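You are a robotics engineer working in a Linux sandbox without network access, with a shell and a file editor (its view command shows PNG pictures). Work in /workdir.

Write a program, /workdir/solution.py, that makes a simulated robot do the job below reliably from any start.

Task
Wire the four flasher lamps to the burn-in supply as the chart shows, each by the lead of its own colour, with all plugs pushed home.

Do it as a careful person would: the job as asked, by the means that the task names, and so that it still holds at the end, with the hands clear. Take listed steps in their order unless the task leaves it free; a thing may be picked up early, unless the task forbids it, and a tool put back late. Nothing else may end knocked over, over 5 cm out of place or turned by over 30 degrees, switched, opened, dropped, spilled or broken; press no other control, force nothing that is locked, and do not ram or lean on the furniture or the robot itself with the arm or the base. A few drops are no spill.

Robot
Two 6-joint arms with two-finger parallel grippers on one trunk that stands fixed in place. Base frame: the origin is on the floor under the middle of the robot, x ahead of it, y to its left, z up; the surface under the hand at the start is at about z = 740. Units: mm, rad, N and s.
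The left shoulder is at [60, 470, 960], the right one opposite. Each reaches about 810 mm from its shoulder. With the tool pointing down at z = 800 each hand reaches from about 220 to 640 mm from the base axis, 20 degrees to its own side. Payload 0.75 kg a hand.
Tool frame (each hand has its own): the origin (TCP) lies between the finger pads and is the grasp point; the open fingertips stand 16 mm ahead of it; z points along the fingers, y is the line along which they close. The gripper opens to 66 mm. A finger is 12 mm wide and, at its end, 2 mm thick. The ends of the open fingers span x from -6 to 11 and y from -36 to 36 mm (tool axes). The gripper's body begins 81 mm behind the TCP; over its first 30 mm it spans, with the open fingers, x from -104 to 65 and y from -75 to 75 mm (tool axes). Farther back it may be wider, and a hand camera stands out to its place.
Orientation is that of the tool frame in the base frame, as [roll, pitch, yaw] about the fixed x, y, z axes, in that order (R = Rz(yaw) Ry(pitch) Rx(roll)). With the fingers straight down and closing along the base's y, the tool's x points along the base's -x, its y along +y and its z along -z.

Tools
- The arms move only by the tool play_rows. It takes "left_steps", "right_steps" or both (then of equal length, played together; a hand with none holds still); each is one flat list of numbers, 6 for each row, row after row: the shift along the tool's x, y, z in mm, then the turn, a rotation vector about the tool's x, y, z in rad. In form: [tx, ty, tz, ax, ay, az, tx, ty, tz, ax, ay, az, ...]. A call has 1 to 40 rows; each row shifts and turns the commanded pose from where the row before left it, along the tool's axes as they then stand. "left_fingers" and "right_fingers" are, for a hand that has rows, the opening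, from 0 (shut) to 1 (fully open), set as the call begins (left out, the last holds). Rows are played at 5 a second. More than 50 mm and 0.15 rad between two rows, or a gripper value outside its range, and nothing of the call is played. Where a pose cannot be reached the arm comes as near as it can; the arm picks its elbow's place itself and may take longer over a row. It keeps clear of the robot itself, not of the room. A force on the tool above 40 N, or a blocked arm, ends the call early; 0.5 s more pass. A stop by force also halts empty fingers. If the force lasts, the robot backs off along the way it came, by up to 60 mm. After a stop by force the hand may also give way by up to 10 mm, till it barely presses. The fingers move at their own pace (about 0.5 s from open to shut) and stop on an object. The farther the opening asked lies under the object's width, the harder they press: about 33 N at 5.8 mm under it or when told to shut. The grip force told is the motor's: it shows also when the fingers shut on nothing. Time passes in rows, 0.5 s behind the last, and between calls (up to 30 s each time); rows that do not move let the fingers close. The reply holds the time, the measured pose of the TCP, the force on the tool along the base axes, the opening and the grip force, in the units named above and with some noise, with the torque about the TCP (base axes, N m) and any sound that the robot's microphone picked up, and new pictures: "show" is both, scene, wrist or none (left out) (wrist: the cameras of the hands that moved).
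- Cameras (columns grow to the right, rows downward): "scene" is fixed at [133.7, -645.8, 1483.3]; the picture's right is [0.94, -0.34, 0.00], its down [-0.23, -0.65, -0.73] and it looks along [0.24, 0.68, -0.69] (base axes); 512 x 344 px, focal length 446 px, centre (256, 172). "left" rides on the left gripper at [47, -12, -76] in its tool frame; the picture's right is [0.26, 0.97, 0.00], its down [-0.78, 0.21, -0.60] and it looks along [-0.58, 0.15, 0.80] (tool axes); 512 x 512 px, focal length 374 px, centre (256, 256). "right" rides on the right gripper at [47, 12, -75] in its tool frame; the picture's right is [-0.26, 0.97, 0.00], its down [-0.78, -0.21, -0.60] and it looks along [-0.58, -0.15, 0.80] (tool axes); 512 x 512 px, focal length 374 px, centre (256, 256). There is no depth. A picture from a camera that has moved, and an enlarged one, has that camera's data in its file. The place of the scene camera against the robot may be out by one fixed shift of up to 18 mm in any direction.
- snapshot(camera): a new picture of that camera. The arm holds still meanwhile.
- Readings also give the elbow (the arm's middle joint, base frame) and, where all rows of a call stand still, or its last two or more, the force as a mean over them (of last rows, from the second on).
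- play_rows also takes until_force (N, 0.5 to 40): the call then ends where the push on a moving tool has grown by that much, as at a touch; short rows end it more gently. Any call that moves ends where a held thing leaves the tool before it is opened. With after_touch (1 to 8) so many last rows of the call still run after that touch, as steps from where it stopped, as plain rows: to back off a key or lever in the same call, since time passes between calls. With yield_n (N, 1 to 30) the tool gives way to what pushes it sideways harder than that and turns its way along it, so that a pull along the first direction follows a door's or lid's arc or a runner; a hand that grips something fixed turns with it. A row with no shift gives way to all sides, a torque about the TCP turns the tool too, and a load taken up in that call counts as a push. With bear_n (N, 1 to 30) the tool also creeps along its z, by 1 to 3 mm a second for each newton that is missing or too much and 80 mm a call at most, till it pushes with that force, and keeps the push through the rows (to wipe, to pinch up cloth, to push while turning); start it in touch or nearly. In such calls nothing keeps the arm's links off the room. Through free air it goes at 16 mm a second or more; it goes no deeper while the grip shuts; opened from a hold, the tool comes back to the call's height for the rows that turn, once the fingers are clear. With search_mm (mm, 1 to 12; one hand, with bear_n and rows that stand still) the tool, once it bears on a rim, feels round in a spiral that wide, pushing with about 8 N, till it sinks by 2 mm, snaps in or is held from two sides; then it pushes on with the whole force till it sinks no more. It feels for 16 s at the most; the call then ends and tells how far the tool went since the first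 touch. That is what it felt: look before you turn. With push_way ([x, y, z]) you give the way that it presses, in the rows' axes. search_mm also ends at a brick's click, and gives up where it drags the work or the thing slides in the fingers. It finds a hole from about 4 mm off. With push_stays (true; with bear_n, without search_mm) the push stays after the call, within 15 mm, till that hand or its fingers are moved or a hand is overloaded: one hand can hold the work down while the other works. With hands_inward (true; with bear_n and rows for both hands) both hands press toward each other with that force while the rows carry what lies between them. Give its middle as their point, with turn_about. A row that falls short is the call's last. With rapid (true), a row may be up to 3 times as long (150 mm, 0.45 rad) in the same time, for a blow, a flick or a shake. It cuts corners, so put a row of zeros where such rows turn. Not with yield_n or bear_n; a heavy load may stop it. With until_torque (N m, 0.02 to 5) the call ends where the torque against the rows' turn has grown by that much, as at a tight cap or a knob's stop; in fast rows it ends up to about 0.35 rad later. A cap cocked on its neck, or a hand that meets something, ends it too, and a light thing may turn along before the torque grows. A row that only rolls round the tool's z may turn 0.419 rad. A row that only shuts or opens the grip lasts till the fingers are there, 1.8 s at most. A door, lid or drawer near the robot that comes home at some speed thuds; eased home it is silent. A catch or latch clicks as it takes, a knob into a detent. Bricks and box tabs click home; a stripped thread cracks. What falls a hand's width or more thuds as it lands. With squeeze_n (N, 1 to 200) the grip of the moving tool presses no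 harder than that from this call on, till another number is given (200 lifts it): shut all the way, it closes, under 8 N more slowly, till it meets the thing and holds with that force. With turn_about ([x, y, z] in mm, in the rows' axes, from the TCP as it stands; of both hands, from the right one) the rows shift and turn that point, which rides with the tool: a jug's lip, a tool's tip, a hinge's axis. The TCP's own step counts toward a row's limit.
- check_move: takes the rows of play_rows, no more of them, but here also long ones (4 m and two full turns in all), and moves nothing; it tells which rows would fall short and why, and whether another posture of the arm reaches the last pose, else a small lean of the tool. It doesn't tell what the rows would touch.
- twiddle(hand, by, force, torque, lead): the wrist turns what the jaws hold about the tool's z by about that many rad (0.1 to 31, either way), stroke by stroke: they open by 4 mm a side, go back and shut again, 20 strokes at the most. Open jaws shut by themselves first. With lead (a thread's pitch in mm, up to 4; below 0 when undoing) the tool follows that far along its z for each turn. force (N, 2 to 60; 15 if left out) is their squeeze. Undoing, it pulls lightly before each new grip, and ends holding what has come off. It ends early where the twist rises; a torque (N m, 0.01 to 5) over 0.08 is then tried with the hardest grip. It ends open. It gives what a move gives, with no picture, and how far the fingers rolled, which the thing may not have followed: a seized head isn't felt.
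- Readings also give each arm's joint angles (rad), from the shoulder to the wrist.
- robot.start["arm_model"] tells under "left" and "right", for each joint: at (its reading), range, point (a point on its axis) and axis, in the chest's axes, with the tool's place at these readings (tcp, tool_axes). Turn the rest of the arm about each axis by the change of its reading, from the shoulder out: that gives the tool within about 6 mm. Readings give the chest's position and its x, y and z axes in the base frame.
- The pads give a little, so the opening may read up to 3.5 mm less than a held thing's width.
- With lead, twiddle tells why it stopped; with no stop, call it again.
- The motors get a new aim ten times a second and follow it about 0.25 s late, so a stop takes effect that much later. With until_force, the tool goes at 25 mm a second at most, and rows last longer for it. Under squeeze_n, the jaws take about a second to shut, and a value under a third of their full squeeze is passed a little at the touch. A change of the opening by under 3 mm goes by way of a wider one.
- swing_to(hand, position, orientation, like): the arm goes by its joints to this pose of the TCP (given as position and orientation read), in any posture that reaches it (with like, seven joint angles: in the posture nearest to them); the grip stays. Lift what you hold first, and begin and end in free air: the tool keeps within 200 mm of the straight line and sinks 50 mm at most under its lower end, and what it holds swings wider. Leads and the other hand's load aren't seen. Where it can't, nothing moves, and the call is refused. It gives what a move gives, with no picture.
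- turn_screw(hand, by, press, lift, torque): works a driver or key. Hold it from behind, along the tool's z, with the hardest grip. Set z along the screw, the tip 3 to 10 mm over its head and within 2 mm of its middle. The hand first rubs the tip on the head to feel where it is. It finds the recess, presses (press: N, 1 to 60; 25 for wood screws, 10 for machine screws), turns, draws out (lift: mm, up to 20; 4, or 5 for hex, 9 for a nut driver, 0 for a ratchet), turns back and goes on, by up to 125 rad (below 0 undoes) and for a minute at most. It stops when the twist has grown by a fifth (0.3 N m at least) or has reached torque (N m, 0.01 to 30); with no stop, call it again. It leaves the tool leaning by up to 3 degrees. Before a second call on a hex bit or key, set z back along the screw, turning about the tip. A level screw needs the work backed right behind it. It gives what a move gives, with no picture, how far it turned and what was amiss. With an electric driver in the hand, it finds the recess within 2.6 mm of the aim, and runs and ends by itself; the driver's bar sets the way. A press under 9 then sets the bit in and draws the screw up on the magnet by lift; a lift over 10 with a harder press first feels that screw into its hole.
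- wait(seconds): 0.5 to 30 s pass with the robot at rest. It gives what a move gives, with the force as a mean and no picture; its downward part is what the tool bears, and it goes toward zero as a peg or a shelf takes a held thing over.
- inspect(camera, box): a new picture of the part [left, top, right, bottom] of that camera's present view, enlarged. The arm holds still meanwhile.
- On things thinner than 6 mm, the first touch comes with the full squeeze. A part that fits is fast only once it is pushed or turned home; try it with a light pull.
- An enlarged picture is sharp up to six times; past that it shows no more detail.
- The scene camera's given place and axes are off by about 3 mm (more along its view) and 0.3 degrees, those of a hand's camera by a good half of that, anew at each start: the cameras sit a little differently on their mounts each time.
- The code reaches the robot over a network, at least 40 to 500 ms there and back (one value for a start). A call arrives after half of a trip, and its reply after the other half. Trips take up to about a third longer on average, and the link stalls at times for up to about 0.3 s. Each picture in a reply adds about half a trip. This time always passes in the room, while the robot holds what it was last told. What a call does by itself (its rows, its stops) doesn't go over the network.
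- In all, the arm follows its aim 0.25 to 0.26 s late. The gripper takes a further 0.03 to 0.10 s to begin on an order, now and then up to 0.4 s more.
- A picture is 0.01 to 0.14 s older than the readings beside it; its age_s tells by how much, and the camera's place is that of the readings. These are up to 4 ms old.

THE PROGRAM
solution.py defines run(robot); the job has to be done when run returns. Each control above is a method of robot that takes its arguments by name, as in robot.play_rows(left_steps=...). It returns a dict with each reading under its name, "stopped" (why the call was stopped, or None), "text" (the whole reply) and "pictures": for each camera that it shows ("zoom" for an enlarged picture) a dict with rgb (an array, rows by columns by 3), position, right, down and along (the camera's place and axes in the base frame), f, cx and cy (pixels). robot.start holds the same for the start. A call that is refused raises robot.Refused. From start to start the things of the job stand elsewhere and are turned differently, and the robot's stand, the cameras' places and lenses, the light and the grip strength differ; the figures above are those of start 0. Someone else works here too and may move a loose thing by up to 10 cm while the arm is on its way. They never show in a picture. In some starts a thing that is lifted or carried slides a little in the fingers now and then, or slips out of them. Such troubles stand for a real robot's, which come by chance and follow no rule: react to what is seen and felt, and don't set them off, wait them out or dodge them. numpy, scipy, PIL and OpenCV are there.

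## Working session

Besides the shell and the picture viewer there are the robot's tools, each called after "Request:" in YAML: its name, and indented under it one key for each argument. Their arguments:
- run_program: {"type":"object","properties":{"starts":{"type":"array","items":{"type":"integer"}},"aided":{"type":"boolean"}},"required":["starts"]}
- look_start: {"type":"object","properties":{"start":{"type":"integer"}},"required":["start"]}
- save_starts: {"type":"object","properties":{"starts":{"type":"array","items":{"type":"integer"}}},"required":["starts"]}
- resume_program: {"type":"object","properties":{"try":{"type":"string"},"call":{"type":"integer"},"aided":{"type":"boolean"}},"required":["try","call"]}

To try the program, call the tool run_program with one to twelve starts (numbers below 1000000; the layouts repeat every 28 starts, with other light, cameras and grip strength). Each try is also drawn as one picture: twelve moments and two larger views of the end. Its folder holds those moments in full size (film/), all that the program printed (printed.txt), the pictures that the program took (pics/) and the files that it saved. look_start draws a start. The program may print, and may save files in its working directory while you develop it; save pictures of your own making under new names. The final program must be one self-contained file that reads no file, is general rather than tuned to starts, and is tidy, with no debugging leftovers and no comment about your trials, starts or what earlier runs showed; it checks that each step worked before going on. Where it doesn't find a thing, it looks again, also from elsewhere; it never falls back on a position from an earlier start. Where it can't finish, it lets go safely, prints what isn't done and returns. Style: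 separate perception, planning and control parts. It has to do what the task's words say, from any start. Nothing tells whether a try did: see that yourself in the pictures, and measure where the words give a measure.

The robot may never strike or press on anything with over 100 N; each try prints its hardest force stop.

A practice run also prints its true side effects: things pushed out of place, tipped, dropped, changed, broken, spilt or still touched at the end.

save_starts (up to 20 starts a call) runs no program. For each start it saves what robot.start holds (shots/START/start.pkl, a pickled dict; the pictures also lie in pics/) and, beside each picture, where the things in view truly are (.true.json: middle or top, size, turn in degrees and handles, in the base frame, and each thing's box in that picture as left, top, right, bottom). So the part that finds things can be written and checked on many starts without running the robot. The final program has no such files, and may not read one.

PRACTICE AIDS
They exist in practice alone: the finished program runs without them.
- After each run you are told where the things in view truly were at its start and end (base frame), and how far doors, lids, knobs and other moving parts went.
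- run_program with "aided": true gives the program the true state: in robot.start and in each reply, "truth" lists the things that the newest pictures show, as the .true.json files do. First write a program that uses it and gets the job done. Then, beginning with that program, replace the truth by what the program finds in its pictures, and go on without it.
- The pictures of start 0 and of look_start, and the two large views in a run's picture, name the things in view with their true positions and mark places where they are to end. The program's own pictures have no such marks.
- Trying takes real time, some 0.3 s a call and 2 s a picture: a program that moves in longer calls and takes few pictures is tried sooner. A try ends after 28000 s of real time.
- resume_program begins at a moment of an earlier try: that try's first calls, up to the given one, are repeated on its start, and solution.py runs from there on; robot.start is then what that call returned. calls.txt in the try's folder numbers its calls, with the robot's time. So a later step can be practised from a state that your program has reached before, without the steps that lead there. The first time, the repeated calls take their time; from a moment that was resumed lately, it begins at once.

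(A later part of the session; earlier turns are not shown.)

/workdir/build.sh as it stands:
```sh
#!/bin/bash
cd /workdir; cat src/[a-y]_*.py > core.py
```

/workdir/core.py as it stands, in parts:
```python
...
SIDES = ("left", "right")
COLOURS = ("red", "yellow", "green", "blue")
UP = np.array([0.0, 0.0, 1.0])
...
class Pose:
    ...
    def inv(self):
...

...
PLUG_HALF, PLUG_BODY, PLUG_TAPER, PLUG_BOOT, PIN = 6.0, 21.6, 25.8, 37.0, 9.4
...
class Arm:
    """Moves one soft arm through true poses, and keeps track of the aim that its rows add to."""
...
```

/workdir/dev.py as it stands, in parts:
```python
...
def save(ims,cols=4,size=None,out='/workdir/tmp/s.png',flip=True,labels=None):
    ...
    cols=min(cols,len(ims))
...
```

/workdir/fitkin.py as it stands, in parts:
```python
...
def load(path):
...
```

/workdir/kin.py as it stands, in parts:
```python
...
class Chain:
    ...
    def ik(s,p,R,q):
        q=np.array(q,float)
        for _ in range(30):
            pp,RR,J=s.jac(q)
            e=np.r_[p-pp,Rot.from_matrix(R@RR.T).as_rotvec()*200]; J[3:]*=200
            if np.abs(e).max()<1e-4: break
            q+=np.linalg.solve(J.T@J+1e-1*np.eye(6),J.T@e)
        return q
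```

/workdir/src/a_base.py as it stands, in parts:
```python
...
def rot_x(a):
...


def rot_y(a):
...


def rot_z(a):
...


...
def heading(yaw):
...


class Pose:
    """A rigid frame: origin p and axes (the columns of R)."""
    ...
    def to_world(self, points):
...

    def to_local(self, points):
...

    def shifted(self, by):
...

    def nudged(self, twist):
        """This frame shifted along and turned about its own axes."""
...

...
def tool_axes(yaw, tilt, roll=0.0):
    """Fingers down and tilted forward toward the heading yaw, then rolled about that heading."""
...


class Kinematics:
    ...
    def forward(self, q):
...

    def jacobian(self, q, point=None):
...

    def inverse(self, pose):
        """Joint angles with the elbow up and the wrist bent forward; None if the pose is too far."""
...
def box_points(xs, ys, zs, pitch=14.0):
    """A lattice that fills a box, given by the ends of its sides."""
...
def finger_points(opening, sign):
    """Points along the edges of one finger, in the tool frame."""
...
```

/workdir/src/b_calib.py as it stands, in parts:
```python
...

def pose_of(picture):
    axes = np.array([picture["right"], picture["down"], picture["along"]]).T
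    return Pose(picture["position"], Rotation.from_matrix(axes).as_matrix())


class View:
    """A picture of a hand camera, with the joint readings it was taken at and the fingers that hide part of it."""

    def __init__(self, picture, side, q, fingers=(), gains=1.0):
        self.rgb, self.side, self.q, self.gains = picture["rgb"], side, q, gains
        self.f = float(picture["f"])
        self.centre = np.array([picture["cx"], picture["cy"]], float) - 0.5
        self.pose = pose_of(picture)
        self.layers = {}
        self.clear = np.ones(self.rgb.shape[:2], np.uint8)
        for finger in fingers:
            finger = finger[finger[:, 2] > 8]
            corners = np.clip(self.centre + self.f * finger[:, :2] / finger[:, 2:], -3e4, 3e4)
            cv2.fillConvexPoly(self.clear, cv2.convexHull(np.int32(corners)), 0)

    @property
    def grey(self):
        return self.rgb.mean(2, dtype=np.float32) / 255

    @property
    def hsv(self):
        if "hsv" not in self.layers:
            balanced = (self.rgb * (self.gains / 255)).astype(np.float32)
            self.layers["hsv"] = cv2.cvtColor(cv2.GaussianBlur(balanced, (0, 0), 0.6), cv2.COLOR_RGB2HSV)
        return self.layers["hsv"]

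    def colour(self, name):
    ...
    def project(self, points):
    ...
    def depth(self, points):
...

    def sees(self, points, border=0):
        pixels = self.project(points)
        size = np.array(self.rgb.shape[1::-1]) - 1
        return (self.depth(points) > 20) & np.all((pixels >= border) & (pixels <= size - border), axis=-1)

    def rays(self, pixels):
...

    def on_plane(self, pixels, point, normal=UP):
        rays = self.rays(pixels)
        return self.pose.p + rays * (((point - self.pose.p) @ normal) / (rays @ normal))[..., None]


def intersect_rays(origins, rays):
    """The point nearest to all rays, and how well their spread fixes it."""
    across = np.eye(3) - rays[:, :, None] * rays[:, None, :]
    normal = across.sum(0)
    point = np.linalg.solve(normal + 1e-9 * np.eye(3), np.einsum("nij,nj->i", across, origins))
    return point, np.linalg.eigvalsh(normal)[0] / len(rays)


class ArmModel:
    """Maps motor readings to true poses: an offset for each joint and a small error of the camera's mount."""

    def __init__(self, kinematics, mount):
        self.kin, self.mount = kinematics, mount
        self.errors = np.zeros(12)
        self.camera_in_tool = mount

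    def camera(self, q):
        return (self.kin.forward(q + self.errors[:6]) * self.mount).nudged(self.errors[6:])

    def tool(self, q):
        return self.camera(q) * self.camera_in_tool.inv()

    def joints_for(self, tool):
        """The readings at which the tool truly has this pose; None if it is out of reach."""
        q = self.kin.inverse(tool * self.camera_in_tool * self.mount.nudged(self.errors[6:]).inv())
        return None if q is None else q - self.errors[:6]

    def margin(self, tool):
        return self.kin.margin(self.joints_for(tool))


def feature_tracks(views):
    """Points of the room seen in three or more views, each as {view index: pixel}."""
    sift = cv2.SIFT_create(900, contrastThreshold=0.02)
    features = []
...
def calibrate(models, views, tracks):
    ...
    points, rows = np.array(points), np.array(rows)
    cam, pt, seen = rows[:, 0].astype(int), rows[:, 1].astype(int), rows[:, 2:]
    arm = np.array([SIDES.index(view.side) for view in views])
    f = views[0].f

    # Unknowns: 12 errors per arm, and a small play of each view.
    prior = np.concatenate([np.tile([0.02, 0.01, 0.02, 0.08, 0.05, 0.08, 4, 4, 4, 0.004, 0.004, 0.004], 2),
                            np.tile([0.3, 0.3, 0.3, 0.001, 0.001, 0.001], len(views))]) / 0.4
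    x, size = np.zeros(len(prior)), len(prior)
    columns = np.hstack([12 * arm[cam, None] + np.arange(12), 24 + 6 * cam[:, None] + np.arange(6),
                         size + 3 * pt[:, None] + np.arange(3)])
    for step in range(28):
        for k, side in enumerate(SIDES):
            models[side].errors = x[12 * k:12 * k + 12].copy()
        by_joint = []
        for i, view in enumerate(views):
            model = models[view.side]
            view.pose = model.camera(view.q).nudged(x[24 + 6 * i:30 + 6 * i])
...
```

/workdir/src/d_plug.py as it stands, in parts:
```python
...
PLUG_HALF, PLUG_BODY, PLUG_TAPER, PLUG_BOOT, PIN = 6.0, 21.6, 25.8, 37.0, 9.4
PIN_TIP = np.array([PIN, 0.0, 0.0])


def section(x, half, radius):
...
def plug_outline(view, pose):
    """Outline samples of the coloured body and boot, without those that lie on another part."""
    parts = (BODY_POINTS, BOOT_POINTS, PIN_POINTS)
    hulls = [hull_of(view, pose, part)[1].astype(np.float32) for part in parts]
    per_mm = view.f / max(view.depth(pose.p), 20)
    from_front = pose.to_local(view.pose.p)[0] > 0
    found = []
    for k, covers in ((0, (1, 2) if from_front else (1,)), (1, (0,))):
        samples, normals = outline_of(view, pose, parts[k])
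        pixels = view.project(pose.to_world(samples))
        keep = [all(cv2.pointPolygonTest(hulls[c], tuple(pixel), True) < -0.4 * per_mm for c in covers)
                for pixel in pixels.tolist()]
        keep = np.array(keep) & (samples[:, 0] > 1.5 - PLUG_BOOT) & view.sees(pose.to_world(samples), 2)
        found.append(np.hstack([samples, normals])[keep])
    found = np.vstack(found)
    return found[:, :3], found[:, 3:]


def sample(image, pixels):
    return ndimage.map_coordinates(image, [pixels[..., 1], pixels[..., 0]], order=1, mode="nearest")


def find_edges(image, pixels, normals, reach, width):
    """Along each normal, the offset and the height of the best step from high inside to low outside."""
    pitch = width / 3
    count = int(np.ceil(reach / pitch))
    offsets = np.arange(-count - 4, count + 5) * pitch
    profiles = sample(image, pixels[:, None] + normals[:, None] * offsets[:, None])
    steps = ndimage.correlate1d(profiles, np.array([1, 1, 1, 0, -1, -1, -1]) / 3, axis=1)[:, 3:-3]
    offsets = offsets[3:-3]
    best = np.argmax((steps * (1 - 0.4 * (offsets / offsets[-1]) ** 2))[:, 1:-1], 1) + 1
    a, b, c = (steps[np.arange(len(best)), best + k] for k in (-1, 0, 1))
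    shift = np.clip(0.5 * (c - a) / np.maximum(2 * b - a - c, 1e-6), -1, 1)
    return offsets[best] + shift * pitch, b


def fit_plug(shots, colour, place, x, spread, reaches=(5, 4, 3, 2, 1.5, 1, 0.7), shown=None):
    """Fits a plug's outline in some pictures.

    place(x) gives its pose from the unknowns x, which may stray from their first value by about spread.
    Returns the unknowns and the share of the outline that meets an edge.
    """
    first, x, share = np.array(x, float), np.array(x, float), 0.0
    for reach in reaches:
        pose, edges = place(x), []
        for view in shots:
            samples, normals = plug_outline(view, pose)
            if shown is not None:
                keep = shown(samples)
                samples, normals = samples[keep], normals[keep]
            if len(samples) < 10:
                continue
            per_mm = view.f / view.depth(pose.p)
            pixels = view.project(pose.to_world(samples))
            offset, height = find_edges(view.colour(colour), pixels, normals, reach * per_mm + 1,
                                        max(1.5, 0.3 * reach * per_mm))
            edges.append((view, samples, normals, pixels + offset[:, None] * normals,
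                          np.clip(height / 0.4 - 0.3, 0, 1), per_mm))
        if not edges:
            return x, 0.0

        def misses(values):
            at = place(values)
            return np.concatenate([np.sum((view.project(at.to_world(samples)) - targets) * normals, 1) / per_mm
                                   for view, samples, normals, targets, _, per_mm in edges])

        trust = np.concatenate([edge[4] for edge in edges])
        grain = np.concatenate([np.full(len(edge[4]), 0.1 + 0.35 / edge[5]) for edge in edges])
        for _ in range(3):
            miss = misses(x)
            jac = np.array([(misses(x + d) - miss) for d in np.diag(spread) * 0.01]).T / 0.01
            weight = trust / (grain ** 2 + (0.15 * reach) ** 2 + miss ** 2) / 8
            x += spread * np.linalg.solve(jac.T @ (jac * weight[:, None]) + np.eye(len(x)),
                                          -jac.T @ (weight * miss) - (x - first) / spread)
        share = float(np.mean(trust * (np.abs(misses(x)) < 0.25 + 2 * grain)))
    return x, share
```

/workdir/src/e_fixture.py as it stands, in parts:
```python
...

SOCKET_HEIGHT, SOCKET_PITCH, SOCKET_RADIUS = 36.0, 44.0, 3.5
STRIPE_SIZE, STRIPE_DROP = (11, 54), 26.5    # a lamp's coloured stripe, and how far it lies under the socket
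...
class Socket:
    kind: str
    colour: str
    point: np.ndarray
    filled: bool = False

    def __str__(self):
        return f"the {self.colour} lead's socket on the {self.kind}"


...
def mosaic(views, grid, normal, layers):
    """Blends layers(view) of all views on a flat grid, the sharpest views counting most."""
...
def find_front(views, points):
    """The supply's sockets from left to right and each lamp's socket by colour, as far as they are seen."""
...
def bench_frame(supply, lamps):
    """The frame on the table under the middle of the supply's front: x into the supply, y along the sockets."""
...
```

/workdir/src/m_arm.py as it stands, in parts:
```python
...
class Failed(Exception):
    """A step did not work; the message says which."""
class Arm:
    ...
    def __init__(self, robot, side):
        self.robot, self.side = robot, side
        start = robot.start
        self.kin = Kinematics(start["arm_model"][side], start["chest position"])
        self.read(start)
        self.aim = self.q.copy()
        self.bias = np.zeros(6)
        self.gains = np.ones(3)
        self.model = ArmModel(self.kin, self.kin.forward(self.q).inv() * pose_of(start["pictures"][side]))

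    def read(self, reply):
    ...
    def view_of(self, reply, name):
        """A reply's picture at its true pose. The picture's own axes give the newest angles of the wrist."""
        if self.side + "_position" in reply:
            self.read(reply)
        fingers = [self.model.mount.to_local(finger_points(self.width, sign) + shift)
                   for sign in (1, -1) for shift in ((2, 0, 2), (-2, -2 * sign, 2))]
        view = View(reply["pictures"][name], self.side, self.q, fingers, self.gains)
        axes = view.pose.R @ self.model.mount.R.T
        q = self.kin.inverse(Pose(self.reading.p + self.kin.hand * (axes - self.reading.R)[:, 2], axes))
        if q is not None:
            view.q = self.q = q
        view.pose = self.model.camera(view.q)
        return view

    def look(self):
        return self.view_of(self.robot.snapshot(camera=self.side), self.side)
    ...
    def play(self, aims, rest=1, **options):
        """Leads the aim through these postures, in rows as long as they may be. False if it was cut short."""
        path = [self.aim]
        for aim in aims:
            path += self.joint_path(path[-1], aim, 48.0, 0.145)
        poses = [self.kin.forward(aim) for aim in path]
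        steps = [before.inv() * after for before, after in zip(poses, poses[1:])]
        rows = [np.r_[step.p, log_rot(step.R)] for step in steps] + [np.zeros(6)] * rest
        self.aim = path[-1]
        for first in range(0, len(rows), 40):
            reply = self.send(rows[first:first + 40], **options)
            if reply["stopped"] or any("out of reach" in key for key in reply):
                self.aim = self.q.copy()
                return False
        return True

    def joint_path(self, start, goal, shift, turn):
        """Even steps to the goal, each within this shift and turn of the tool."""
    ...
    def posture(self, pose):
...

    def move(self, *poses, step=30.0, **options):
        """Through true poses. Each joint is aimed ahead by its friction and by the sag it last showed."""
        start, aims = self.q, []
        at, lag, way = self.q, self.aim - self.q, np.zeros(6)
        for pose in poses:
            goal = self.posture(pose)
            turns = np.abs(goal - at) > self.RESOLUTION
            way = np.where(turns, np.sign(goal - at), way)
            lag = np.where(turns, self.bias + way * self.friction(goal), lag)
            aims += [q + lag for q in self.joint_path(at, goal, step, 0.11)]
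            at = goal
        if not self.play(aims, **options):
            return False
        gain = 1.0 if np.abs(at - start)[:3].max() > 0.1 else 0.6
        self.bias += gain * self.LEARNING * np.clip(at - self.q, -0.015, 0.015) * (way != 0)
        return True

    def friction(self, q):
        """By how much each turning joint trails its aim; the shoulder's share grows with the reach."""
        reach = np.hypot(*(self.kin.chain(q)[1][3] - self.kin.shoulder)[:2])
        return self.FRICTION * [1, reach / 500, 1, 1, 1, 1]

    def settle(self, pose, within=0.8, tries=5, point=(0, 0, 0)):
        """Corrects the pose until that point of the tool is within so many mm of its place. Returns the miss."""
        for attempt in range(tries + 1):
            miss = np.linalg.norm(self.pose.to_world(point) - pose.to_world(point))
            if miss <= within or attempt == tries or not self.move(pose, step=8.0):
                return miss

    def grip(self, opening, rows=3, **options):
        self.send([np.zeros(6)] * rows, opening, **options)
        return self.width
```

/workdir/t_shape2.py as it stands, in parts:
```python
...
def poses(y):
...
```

```bash
cd /workdir && python3 - <<'E'
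s=open('src/b_calib.py').read()
s=s.replace('''    """Maps motor readings to true poses: an offset for each joint and a small error of the camera's mount."""
''','''    """Maps motor readings to true poses: an offset for each joint and a small error of the hand's mount.

    The poses are in the frame in which the robot's base has the pose self.base.
    """
''').replace("        self.camera_in_tool = mount\n","        self.base = Pose()\n")
s=s.replace("return (self.kin.forward(q + self.errors[:6]) * self.mount).nudged(self.errors[6:])","return (self.base * self.kin.forward(q + self.errors[:6]) * self.mount).nudged(self.errors[6:])")
s=s.replace("self.camera(q) * self.camera_in_tool.inv()","self.camera(q) * self.mount.inv()").replace("self.kin.inverse(tool * self.camera_in_tool * self.mount.nudged","self.kin.inverse(self.base.inv() * tool * self.mount * self.mount.nudged")
s=s.replace('''        return self.kin.margin(self.joints_for(tool))
''','''        return self.kin.margin(self.joints_for(tool))

    def torques(self, q, point, force):
        """The joint torques, in N m, with which a point of the hand pushes with this force."""
        return self.kin.jacobian(q + self.errors[:6], self.base.to_local(point))[:3].T @ (force @ self.base.R) / 1000
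''')
s=s.replace("    x, size = np.zeros(len(prior)), len(prior)\n","    size = len(prior)\n    x = np.concatenate([models[side].errors for side in SIDES] + [np.zeros(size - 24)])\n")
s=s.replace('''    def sees(self, points, border=0):
        pixels = self.project(points)
        size = np.array(self.rgb.shape[1::-1]) - 1
        return (self.depth(points) > 20) & np.all((pixels >= border) & (pixels <= size - border), axis=-1)
''','''    def frames(self, points):
        pixels = self.project(points)
        return (self.depth(points) > 20) & np.all((pixels >= 2) & (pixels <= len(self.rgb) - 3), axis=-1)

    def sees(self, points):
        return self.frames(points) & (sample(self.clear, self.project(points)) > 0)

    def hide(self, points):
        """Marks the outline of these points as not showing what lies behind them."""
        points = points[self.depth(points) > 8]
        if len(points):
            cv2.fillConvexPoly(self.clear, cv2.convexHull(np.int32(np.clip(self.project(points), -3e4, 3e4))), 0)
''')
a=s.index('        for finger in fingers:'); b=s.index('\n    @property\n    def grey')
s=s[:a]+s[b:]
s=s.replace("side, q, fingers=(), gains=1.0):","side, q, gains):").replace('''    """A picture of a hand camera, with the joint readings it was taken at and the fingers that hide part of it."""''','''    """A picture of a hand camera, with the joint readings it was taken at and that camera's white balance."""''')
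a=s.index('    def on_plane('); b=s.index('\ndef intersect_rays')
s=s[:a]+s[b:]
s=s.replace('def pose_of(picture):','''def sample(image, pixels):
    return ndimage.map_coordinates(image, [pixels[..., 1], pixels[..., 0]], order=1, mode="nearest")


def pose_of(picture):''')
open('src/b_calib.py','w').write(s)

s=open('src/d_plug.py').read()
a=s.index('def sample('); b=s.index('def find_edges')
s=s[:a]+s[b:]
s=s.replace("view.sees(pose.to_world(samples), 2)","view.frames(pose.to_world(samples))")
s=s.replace('''def fit_plug(shots, colour, place, x, spread, reaches=(5, 4, 3, 2, 1.5, 1, 0.7), shown=None):
    """Fits a plug's outline in some pictures.

    place(x) gives its pose from the unknowns x, which may stray from their first value by about spread.
    Returns the unknowns and the share of the outline that meets an edge.
    """
    first, x, share = np.array(x, float), np.array(x, float), 0.0
    for reach in reaches:
        pose, edges = place(x), []
        for view in shots:
            samples, normals = plug_outline(view, pose)
            if shown is not None:
                keep = shown(samples)
                samples, normals = samples[keep], normals[keep]
''','''def fit_plug(views, colour, guess, spread, shown=None):
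    """Fits a plug's outline in some pictures.

    It may lie about spread (mm and rad, along and about its own axes) from the guess. shown picks the outline's
    samples that count; without it, all do that are clear of the fingers.
    Returns the pose and the share of the outline that meets an edge.
    """
    x, spread, share = np.zeros(6), np.array(spread, float), 0.0
    for reach in (6, 4, 3, 2, 1.5, 1, 0.7):
        pose, edges = guess.nudged(x), []
        for view in views:
            if view.depth(pose.p) < 50:
                continue
            samples, normals = plug_outline(view, pose)
            keep = shown(samples) if shown else view.sees(pose.to_world(samples))
            samples, normals = samples[keep], normals[keep]
''').replace("            if len(samples) < 10:","            if len(samples) < 30:").replace("            return x, 0.0","            return guess, 0.0").replace("at = place(values)","at = guess.nudged(values)").replace("np.eye(len(x)),\n                                          -jac.T @ (weight * miss) - (x - first) / spread)","np.eye(6),\n                                          -jac.T @ (weight * miss) - x / spread)").replace("    return x, share","    return guess.nudged(x), share")
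s+='''def fit_lying_plug(views, colour, guess):
    return fit_plug(views, colour, guess, (5, 5, 2, 0.2, 0.08, 0.2))


def fit_held_plug(view, colour, guess):
    """The plug between the fingers, which may have slid or tipped. The finger near the camera hides one side."""
    far_side = 1 if view.side == "left" else -1
    best = (guess, 0.0)
    for slid, sunk, tipped in itertools.product((0, -7, 7), (0, -5, 5), (0, -0.3, 0.3)):
        start = guess * Pose([slid - GRIP_BACK, 0, sunk], rot_y(tipped)) * Pose([GRIP_BACK, 0, 0])
        fit = fit_plug([view], colour, start, (4, 2, 4, 0.02, 0.12, 0.025),
                       lambda samples: (far_side * samples[:, 1] > -3) | (samples[:, 0] < -23))
        best = max(best, fit, key=lambda result: result[1])
        if best[1] > 0.65:
            break
    return best


'''
s=s.replace("PIN_TIP = np.array([PIN, 0.0, 0.0])\n","PIN_TIP = np.array([PIN, 0.0, 0.0])\nGRIP_BACK = 16.0    # how far behind its front face the body is gripped\n")
open('src/d_plug.py','w').write(s)

s=open('src/m_arm.py').read()
a=s.index('        fingers = [self.model'); b=s.index('        axes = view.pose.R @')
s=s[:a]+'        view = View(reply["pictures"][name], self.side, self.q, self.gains)\n'+s[b:]
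s=s.replace('''        view.pose = self.model.camera(view.q)
''','''        view.pose = self.model.camera(view.q)
        for sign, shift in itertools.product((1, -1), ((2, 0, 2), (-2, -2, 2))):
            view.hide(self.pose.to_world(finger_points(self.width, sign) + np.multiply(shift, [1, sign, 1])))
''')
a=s.index('    def move(self'); b=s.index('    def friction(')
s=s[:a]+'''    def line(self, start, pose, step):
        """Postures that take the tool straight to a pose, turning it as the joints would on their own way there."""
        origin, postures = self.model.tool(start).p, self.joint_path(start, self.posture(pose), step, 0.11)
        for k, q in enumerate(postures, 1):
            straight = self.model.joints_for(Pose(origin + (pose.p - origin) * k / len(postures), self.model.tool(q).R))
            fit = self.kin.margin(straight) > min(0, self.kin.margin(q)) and np.abs(straight - q).max() < 0.6
            yield straight if fit else q

    def move(self, *poses, step=30.0, **options):
        """Through true poses. Each joint is aimed ahead by its friction and by the sag it last showed."""
        start, aims = self.q, []
        at, lag, way = self.q, self.aim - self.q, np.zeros(6)
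        for pose in poses:
            for q in self.line(at, pose, step):
                turns = np.abs(q - at) > self.RESOLUTION
                way = np.where(turns, np.sign(q - at), way)
                lag = np.where(turns, self.bias + way * self.friction(q), lag)
                aims.append(q + lag)
                at = q
        self.play(aims, **options)
        gain = 1.0 if np.abs(at - start)[:3].max() > 0.1 else 0.6
        self.bias += gain * self.LEARNING * np.clip(at - self.q, -0.015, 0.015) * (way != 0)

    def press(self, pose, point, force):
        """Aims at a pose, and beyond it by what the soft joints need for that point to push with this force.

        The arm is several times stiffer along its reach than across it, so a plain shift would push askew.
        """
        q = self.posture(pose)
        way = np.sign(self.posture(pose.shifted(np.asarray(force) / 20)) - q)
        aim = q + self.bias + way * self.friction(q) + self.model.torques(q, point, force) / self.STIFFNESS
        self.play(self.joint_path(self.aim, aim, 9.0, 0.11), rest=2)

'''+s[b:]
a=s.index('    def settle('); b=s.index('    def grip(')
s=s[:a]+s[b:]
s=s.replace('''in rows as long as they may be. False if it was cut short."""''','''in rows as long as they may be."""''')
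s=s.replace('''                self.aim = self.q.copy()
                return False
        return True
''','''                self.aim = self.q.copy()
                raise Failed(f"the {self.side} arm was stopped: {reply['stopped'] or 'out of reach'}")
''')
open('src/m_arm.py','w').write(s)
E
cat > src/f_table.py <<'E'
# ======================================================================================
# Perception: the leads on the table
# ======================================================================================

@dataclass(eq=False)
class Plug:
    colour: str
    pose: Pose
    share: float


def patch(xs, ys):
    """Points that fill a level rectangle."""
    return box_points(xs, ys, (0, 0), 3.0)[::2]


def both_sides(xs, ys):
    return np.vstack([patch(xs, ys), patch(xs, ys) * [1, -1, 1]])


def seated_plug(views, socket):
    """The plug in a socket as these views show it: its pose, and the share of its outline that fits."""
    return fit_plug(views, socket.colour, Pose(socket.point, rot_x(socket.roll)), (4, 1.5, 1.5, 0.2, 0.05, 0.05))


class Table:
    """A plan of the table in the bench frame, a pixel to the mm, with a layer for each lead's colour."""

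    CORNER, SIZE = np.array([-380, -520]), (378, 1040)

    def __init__(self, views, sockets):
        self.views = views
        for view, socket in itertools.product(views, sockets):
            if socket.filled:
                view.hide(socket.point + box_points((-PLUG_BOOT, 0), (-9, 9), (-9, 9)))
        x, y = np.indices(self.SIZE) + self.CORNER[:, None, None]
        self.grid = np.stack([x, y, np.full(self.SIZE, PLUG_HALF)], -1)
        layers, self.seen = mosaic(views, self.grid, UP, lambda view: [view.colour(c) for c in COLOURS])
        self.layers = dict(zip(COLOURS, layers))
        self.room = ndimage.distance_transform_edt(self.seen & (ndimage.uniform_filter(layers.max(0), 3) < 0.25))

    def at(self, image, points):
        cells = np.clip(np.rint(points[..., :2] - self.CORNER).astype(int), 0, np.array(self.SIZE) - 1)
        return image[cells[..., 0], cells[..., 1]]

    def plug_guesses(self, colour):
        """Poses where a block of this colour has a thin tail, and bare table ahead and at its sides."""
        layer = ndimage.uniform_filter(self.layers[colour], 3)
        middles = self.grid[::2, ::2][ndimage.uniform_filter(layer, 7)[::2, ::2] > 0.55]
        body, tail = patch((-10, 10), (-4, 4)), patch((-32, -14), (-1, 1))
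        bare = patch((17, 22), (-4, 4)), both_sides((-10, 10), (11, 14)), both_sides((-30, -22), (6, 9))
        yaws, scores = np.linspace(-np.pi, np.pi, 36, endpoint=False), []
        for yaw in yaws:
            body_share, tail_share, *spilt = (self.at(layer, middles[:, None] + part @ rot_z(yaw).T).mean(1)
                                              for part in (body, tail, *bare))
            scores.append(0.7 * body_share + 0.3 * tail_share - np.max(spilt, 0))
        scores = np.array(scores)
        for _ in range(5):
            if scores.size == 0 or scores.max() < 0.4:
                return
            turn, place = np.unravel_index(scores.argmax(), scores.shape)
            yield Pose(middles[place] + 12 * heading(yaws[turn]), rot_z(yaws[turn]))
            alike = np.cos(yaws - yaws[turn]) > -0.5
            scores[np.ix_(alike, np.linalg.norm(middles - middles[place], axis=1) < 16)] = 0

    def plugs(self, colour, count):
        """Up to so many loose plugs of a colour, the surest first."""
        fits = [Plug(colour, *fit_lying_plug(self.views, colour, guess)) for guess in self.plug_guesses(colour)]
        found = []
        for plug in sorted(fits, key=lambda fit: -fit.share):
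            middle = plug.pose.to_world([-12, 0, 0])
            if plug.share > 0.45 and all(np.linalg.norm(other.pose.to_world([-12, 0, 0]) - middle) > 11
                                         for other in found):
                found.append(plug)
        return found[:count]

    def cable_behind(self, plug):
        """Poses along a plug's cable, 10 mm apart and facing the plug, as far as it can be followed."""
        layer = ndimage.uniform_filter(self.layers[plug.colour], 3)
        point, yaw = plug.pose.to_world([-PLUG_BOOT, 0, 0]) * [1, 1, 0], plug.pose.yaw
        for _ in range(10):
            yaws = yaw + np.linspace(-0.7, 0.7, 15)
            probes = point - np.array([heading(y) for y in yaws])[:, None] * np.arange(4, 18, 2)[:, None]
            shares = self.at(layer, probes).mean(1) - 0.15 * np.abs(yaws - yaw)
            if shares.max() < 0.2:
                return
            yaw = yaws[shares.argmax()]
            point = point - 10 * heading(yaw)
            yield Pose(point + CABLE_RADIUS * UP, rot_z(yaw))

    def crossing(self, colour, place):
        """From 0 to 1, how much of other leads lies where the fingers would shut on this place."""
        points = place.to_world(patch((-10, 10), (-13, 13)))
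        return min(1.0, 6 * sum(float(self.at(self.layers[c], points).mean()) for c in COLOURS if c != colour))


E
sed -i 's/^GRIP_BACK = 16.0 /CABLE_RADIUS = 2.2\nGRIP_BACK = 16.0 /' src/d_plug.py
sed -i 's/^    filled: bool = False/    filled: bool = False\n    roll: float = 0.0/' src/e_fixture.py
./build.sh; cat > t_t.py <<'E'
from dev import *
import glob,core
np.set_printoptions(precision=1)
ims=[]
for path in sorted(glob.glob('runs/017*')):
  M,V,P,T=pickle.load(open(path+'/cal.pkl','rb'))
  su,la=find_front(V,P); B=bench_frame(su,la)
  for v in V: v.pose=B.inv()*v.pose
  t=time.time(); tb=Table([V[i] for i in (2,7,8,11,16,17)],[]); PL=[p for c in COLOURS for p in tb.plugs(c,5)]
  print(path,round(time.time()-t,1),[(p.colour[0],round(p.share,2),round(p.pose.p[2],1)) for p in PL])
  ims.append(draw_table(tb,PL))
save(ims,2,flip=False,size=900)
E
cat >> dev.py <<'E'
def draw_table(tb,PL,extra_poses=()):
    cols=dict(red=(255,40,40),yellow=(255,230,0),green=(0,220,60),blue=(60,110,255))
    im=np.clip(sum(tb.layers[c][...,None]*np.array(cols[c]) for c in COLOURS)+40*tb.seen[...,None],0,255).astype(np.uint8)
    px=lambda P:np.int32((np.asarray(P)[...,:2]-tb.CORNER)[...,::-1])
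    for p in PL:
        cv2.polylines(im,[px(p.pose.to_world([(9,0,0),(0,6,0),(-25,6,0),(-25,-6,0),(0,-6,0)]))],True,(255,255,255))
        for c in tb.cable_behind(p): cv2.circle(im,tuple(px(c.p).tolist()),1,(255,0,255),-1)
    for p in extra_poses: cv2.polylines(im,[px(p.to_world([(9,0,0),(0,6,0),(-25,6,0),(-25,-6,0),(0,-6,0)]))],True,(0,255,255))
    return np.ascontiguousarray(im[::-1,::-1])
E
python3 t_t.py
```

```text
runs/017_start1 2.2 [('r', 0.95, np.float64(3.9)), ('r', 0.94, np.float64(4.2)), ('y', 0.99, np.float64(4.4)), ('y', 0.98, np.float64(4.6)), ('g', 0.98, np.float64(3.6)), ('g', 0.78, np.float64(4.9)), ('g', 0.53, np.float64(5.5)), ('b', 1.0, np.float64(4.8)), ('b', 0.98, np.float64(4.8)), ('b', 0.54, np.float64(5.0)), ('b', 0.5, np.float64(5.4))]
runs/017_start12 2.8 [('r', 0.9, np.float64(4.5)), ('r', 0.89, np.float64(4.2)), ('r', 0.49, np.float64(5.6)), ('r', 0.47, np.float64(6.4)), ('y', 0.97, np.float64(4.3)), ('y', 0.94, np.float64(5.3)), ('g', 0.99, np.float64(4.8)), ('g', 0.9, np.float64(4.1)), ('b', 0.96, np.float64(4.1)), ('b', 0.95, np.float64(4.6))]
runs/017_start18 2.5 [('r', 0.95, np.float64(4.6)), ('r', 0.94, np.float64(5.0)), ('y', 0.97, np.float64(4.2)), ('y', 0.52, np.float64(5.0)), ('g', 0.91, np.float64(4.2)), ('g', 0.9, np.float64(4.3)), ('g', 0.51, np.float64(3.5)), ('g', 0.5, np.float64(3.3)), ('b', 0.97, np.float64(4.5)), ('b', 0.95, np.float64(5.1))]
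runs/017_start2 1.8 [('r', 0.96, np.float64(5.2)), ('r', 0.95, np.float64(5.5)), ('y', 0.95, np.float64(6.8)), ('y', 0.91, np.float64(6.1)), ('g', 0.89, np.float64(4.7)), ('g', 0.88, np.float64(4.3)), ('b', 1.0, np.float64(7.2)), ('b', 1.0, np.float64(6.9)), ('b', 0.58, np.float64(6.6))]
runs/017_start21 1.9 [('r', 0.99, np.float64(4.8)), ('r', 0.97, np.float64(5.0)), ('y', 0.98, np.float64(5.0)), ('y', 0.97, np.float64(5.8)), ('g', 0.92, np.float64(4.8)), ('g', 0.87, np.float64(5.5)), ('b', 1.0, np.float64(6.7)), ('b', 1.0, np.float64(6.8)), ('b', 0.54, np.float64(6.5)), ('b', 0.51, np.float64(6.9))]
runs/017_start22 2.1 [('r', 0.98, np.float64(4.6)), ('r', 0.93, np.float64(4.2)), ('r', 0.55, np.float64(5.2)), ('y', 0.96, np.float64(4.7)), ('y', 0.95, np.float64(4.0)), ('y', 0.56, np.float64(6.9)), ('g', 0.93, np.float64(6.3)), ('g', 0.87, np.float64(4.7)), ('g', 0.51, np.float64(6.0)), ('b', 1.0, np.float64(6.7)), ('b', 0.85, np.float64(6.4)), ('b', 0.66, np.float64(5.8))]
runs/017_start23 2.2 [('r', 0.96, np.float64(4.9)), ('r', 0.94, np.float64(4.8)), ('y', 0.98, np.float64(4.7)), ('y', 0.97, np.float64(4.9)), ('g', 0.96, np.float64(5.2)), ('g', 0.68, np.float64(3.8)), ('b', 1.0, np.float64(5.3)), ('b', 0.97, np.float64(4.8))]
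runs/017_start5 2.1 [('r', 0.79, np.float64(5.4)), ('r', 0.72, np.float64(5.5)), ('y', 1.0, np.float64(5.7)), ('y', 0.88, np.float64(5.5)), ('y', 0.59, np.float64(3.9)), ('g', 0.91, np.float64(4.9)), ('g', 0.85, np.float64(3.9)), ('b', 0.99, np.float64(5.4)), ('b', 0.94, np.float64(5.2))]
```

View /workdir/tmp/s.png

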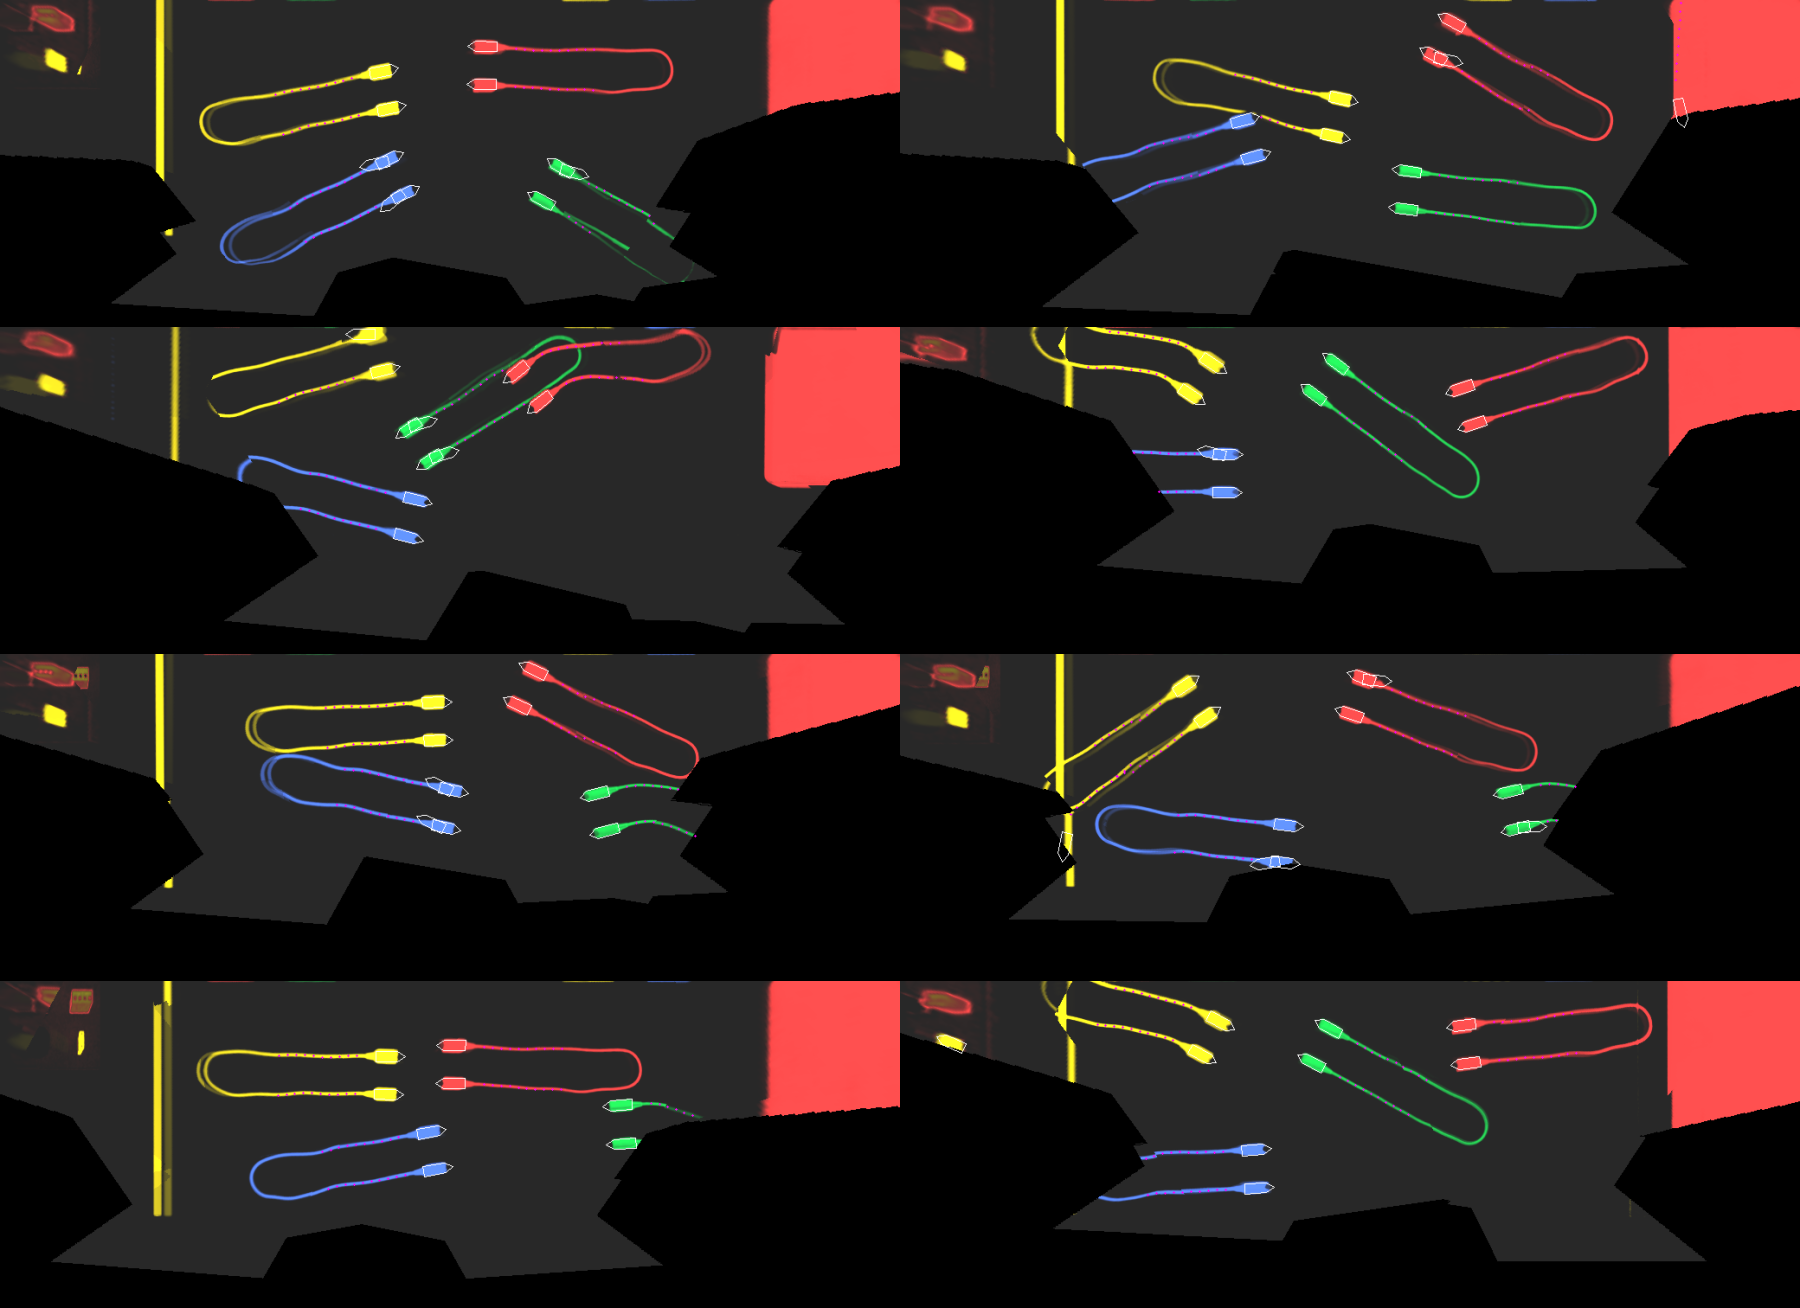

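```bash
cd /workdir && python3 - <<'E'
s=open('src/e_fixture.py').read()
s=s.replace("SOCKET_RADIUS = 36.0,","SOCKET_RADIUS = 35.0,")
open('src/e_fixture.py','w').write(s)
s=open('src/f_table.py').read()
s=s.replace("(378, 1040)","(392, 1040)")
s=s.replace('''        found = []
        for plug in sorted(fits, key=lambda fit: -fit.share):
            middle = plug.pose.to_world([-12, 0, 0])
            if plug.share > 0.45 and all(np.linalg.norm(other.pose.to_world([-12, 0, 0]) - middle) > 11
                                         for other in found):
                found.append(plug)
''','''        found, spine = [], patch((-PLUG_TAPER, 0), (0, 0))
        for plug in sorted(fits, key=lambda fit: -fit.share):
            apart = [np.linalg.norm(other.pose.to_world(spine)[:, None] - plug.pose.to_world(spine), axis=2).min()
                     for other in found]
            if plug.share > 0.45 and min(apart, default=np.inf) > 8:
                found.append(plug)
''')
open('src/f_table.py','w').write(s)
E
cat > t_s.py <<'E'
from dev import *
s0=pickle.load(open('shots/0/start.pkl','rb'))
class Rb: start=s0
L=Arm(Rb,'left')
for p in [(330,300,1060,-1.57,-.3,0),(330,300,1060,-1.57,-.2,0),(340,280,1050,-1.57,-.25,0),(340,280,1050,-1.4,-.25,0),(330,260,1070,-1.45,-.25,0.1),(330,280,1070,-1.5,-.25,-0.1)]:
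    T=Pose(p[:3],tool_axes(*p[3:])); q=L.model.joints_for(T); C=T*L.model.mount
    fp=[]
    for u,v in ((256,256),(0,0),(512,0),(256,0),(256,512),(150,400),(360,400)):
        r=C.R@[(u-256)/374,(v-256)/374,1]; fp.append(np.int32((C.p+r*(740-C.p[2])/r[2])[:2]).tolist())
    print(p,q,round(L.kin.margin(q),2),C.p,fp)
print(L.kin.limits)
P=np.array([[pickle.load(open(f'shots/{s}/start.pkl','rb'))[k+'_position'] for k in SIDES] for s in range(28)]); print(P.min(0),P.max(0),np.linalg.norm(P[:,0]-P[:,1],axis=1).min())
E
./build.sh; python3 t_s.py
```

```text
(330, 300, 1060, -1.57, -0.3, 0) [ 0.7  -0.02  1.62 -0.23  1.73 -0.88] 0.27 [ 316.2   321.76 1145.5 ] [[382, 186], [100, 371], [560, 497], [319, 431], [485, -218], [295, -37], [574, 14]]
(330, 300, 1060, -1.57, -0.2, 0) [ 0.66 -0.06  1.65 -0.16  1.67 -0.92] 0.33 [ 316.2   330.19 1142.9 ] [[384, 149], [103, 338], [549, 458], [319, 396], [510, -335], [293, -106], [595, -44]]
(340, 280, 1050, -1.57, -0.25, 0) [ 0.71  0.03  1.59 -0.19  1.68 -0.87] 0.32 [ 326.2   306.01 1134.31] [[391, 152], [117, 333], [558, 454], [329, 391], [502, -277], [305, -80], [587, -25]]
(340, 280, 1050, -1.4, -0.25, 0) [ 0.69  0.05  1.56 -0.16  1.72 -0.72] 0.28 [ 322.    303.3  1134.31] [[412, 163], [111, 295], [525, 488], [311, 388], [594, -242], [366, -81], [635, 20]]
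(330, 260, 1070, -1.45, -0.25, 0.1) [ 0.79  0.02  1.53 -0.23  1.72 -0.66] 0.28 [ 304.9   283.16 1152.51] [[435, 133], [134, 290], [585, 483], [338, 378], [616, -326], [372, -115], [684, -47]]
(330, 280, 1070, -1.5, -0.25, -0.1) [ 0.68  0.06  1.49 -0.12  1.83 -0.85] 0.17 [ 322.88  305.58 1155.26] [[360, 148], [44, 317], [503, 466], [278, 393], [501, -274], [287, -109], [564, -7]]
[[-3.05  3.05]
 [-1.82  1.22]
 [ 0.03  3.11]
 [-3.05  3.05]
 [-1.83  2.2 ]
 [-3.05  3.05]]
[[ 260.8   32.1  982.7]
 [ 265.  -313.1  983.1]] [[ 402.5  292.4 1110.3]
 [ 453.6  -18.3 1114.6]] 220.82844019736226
```

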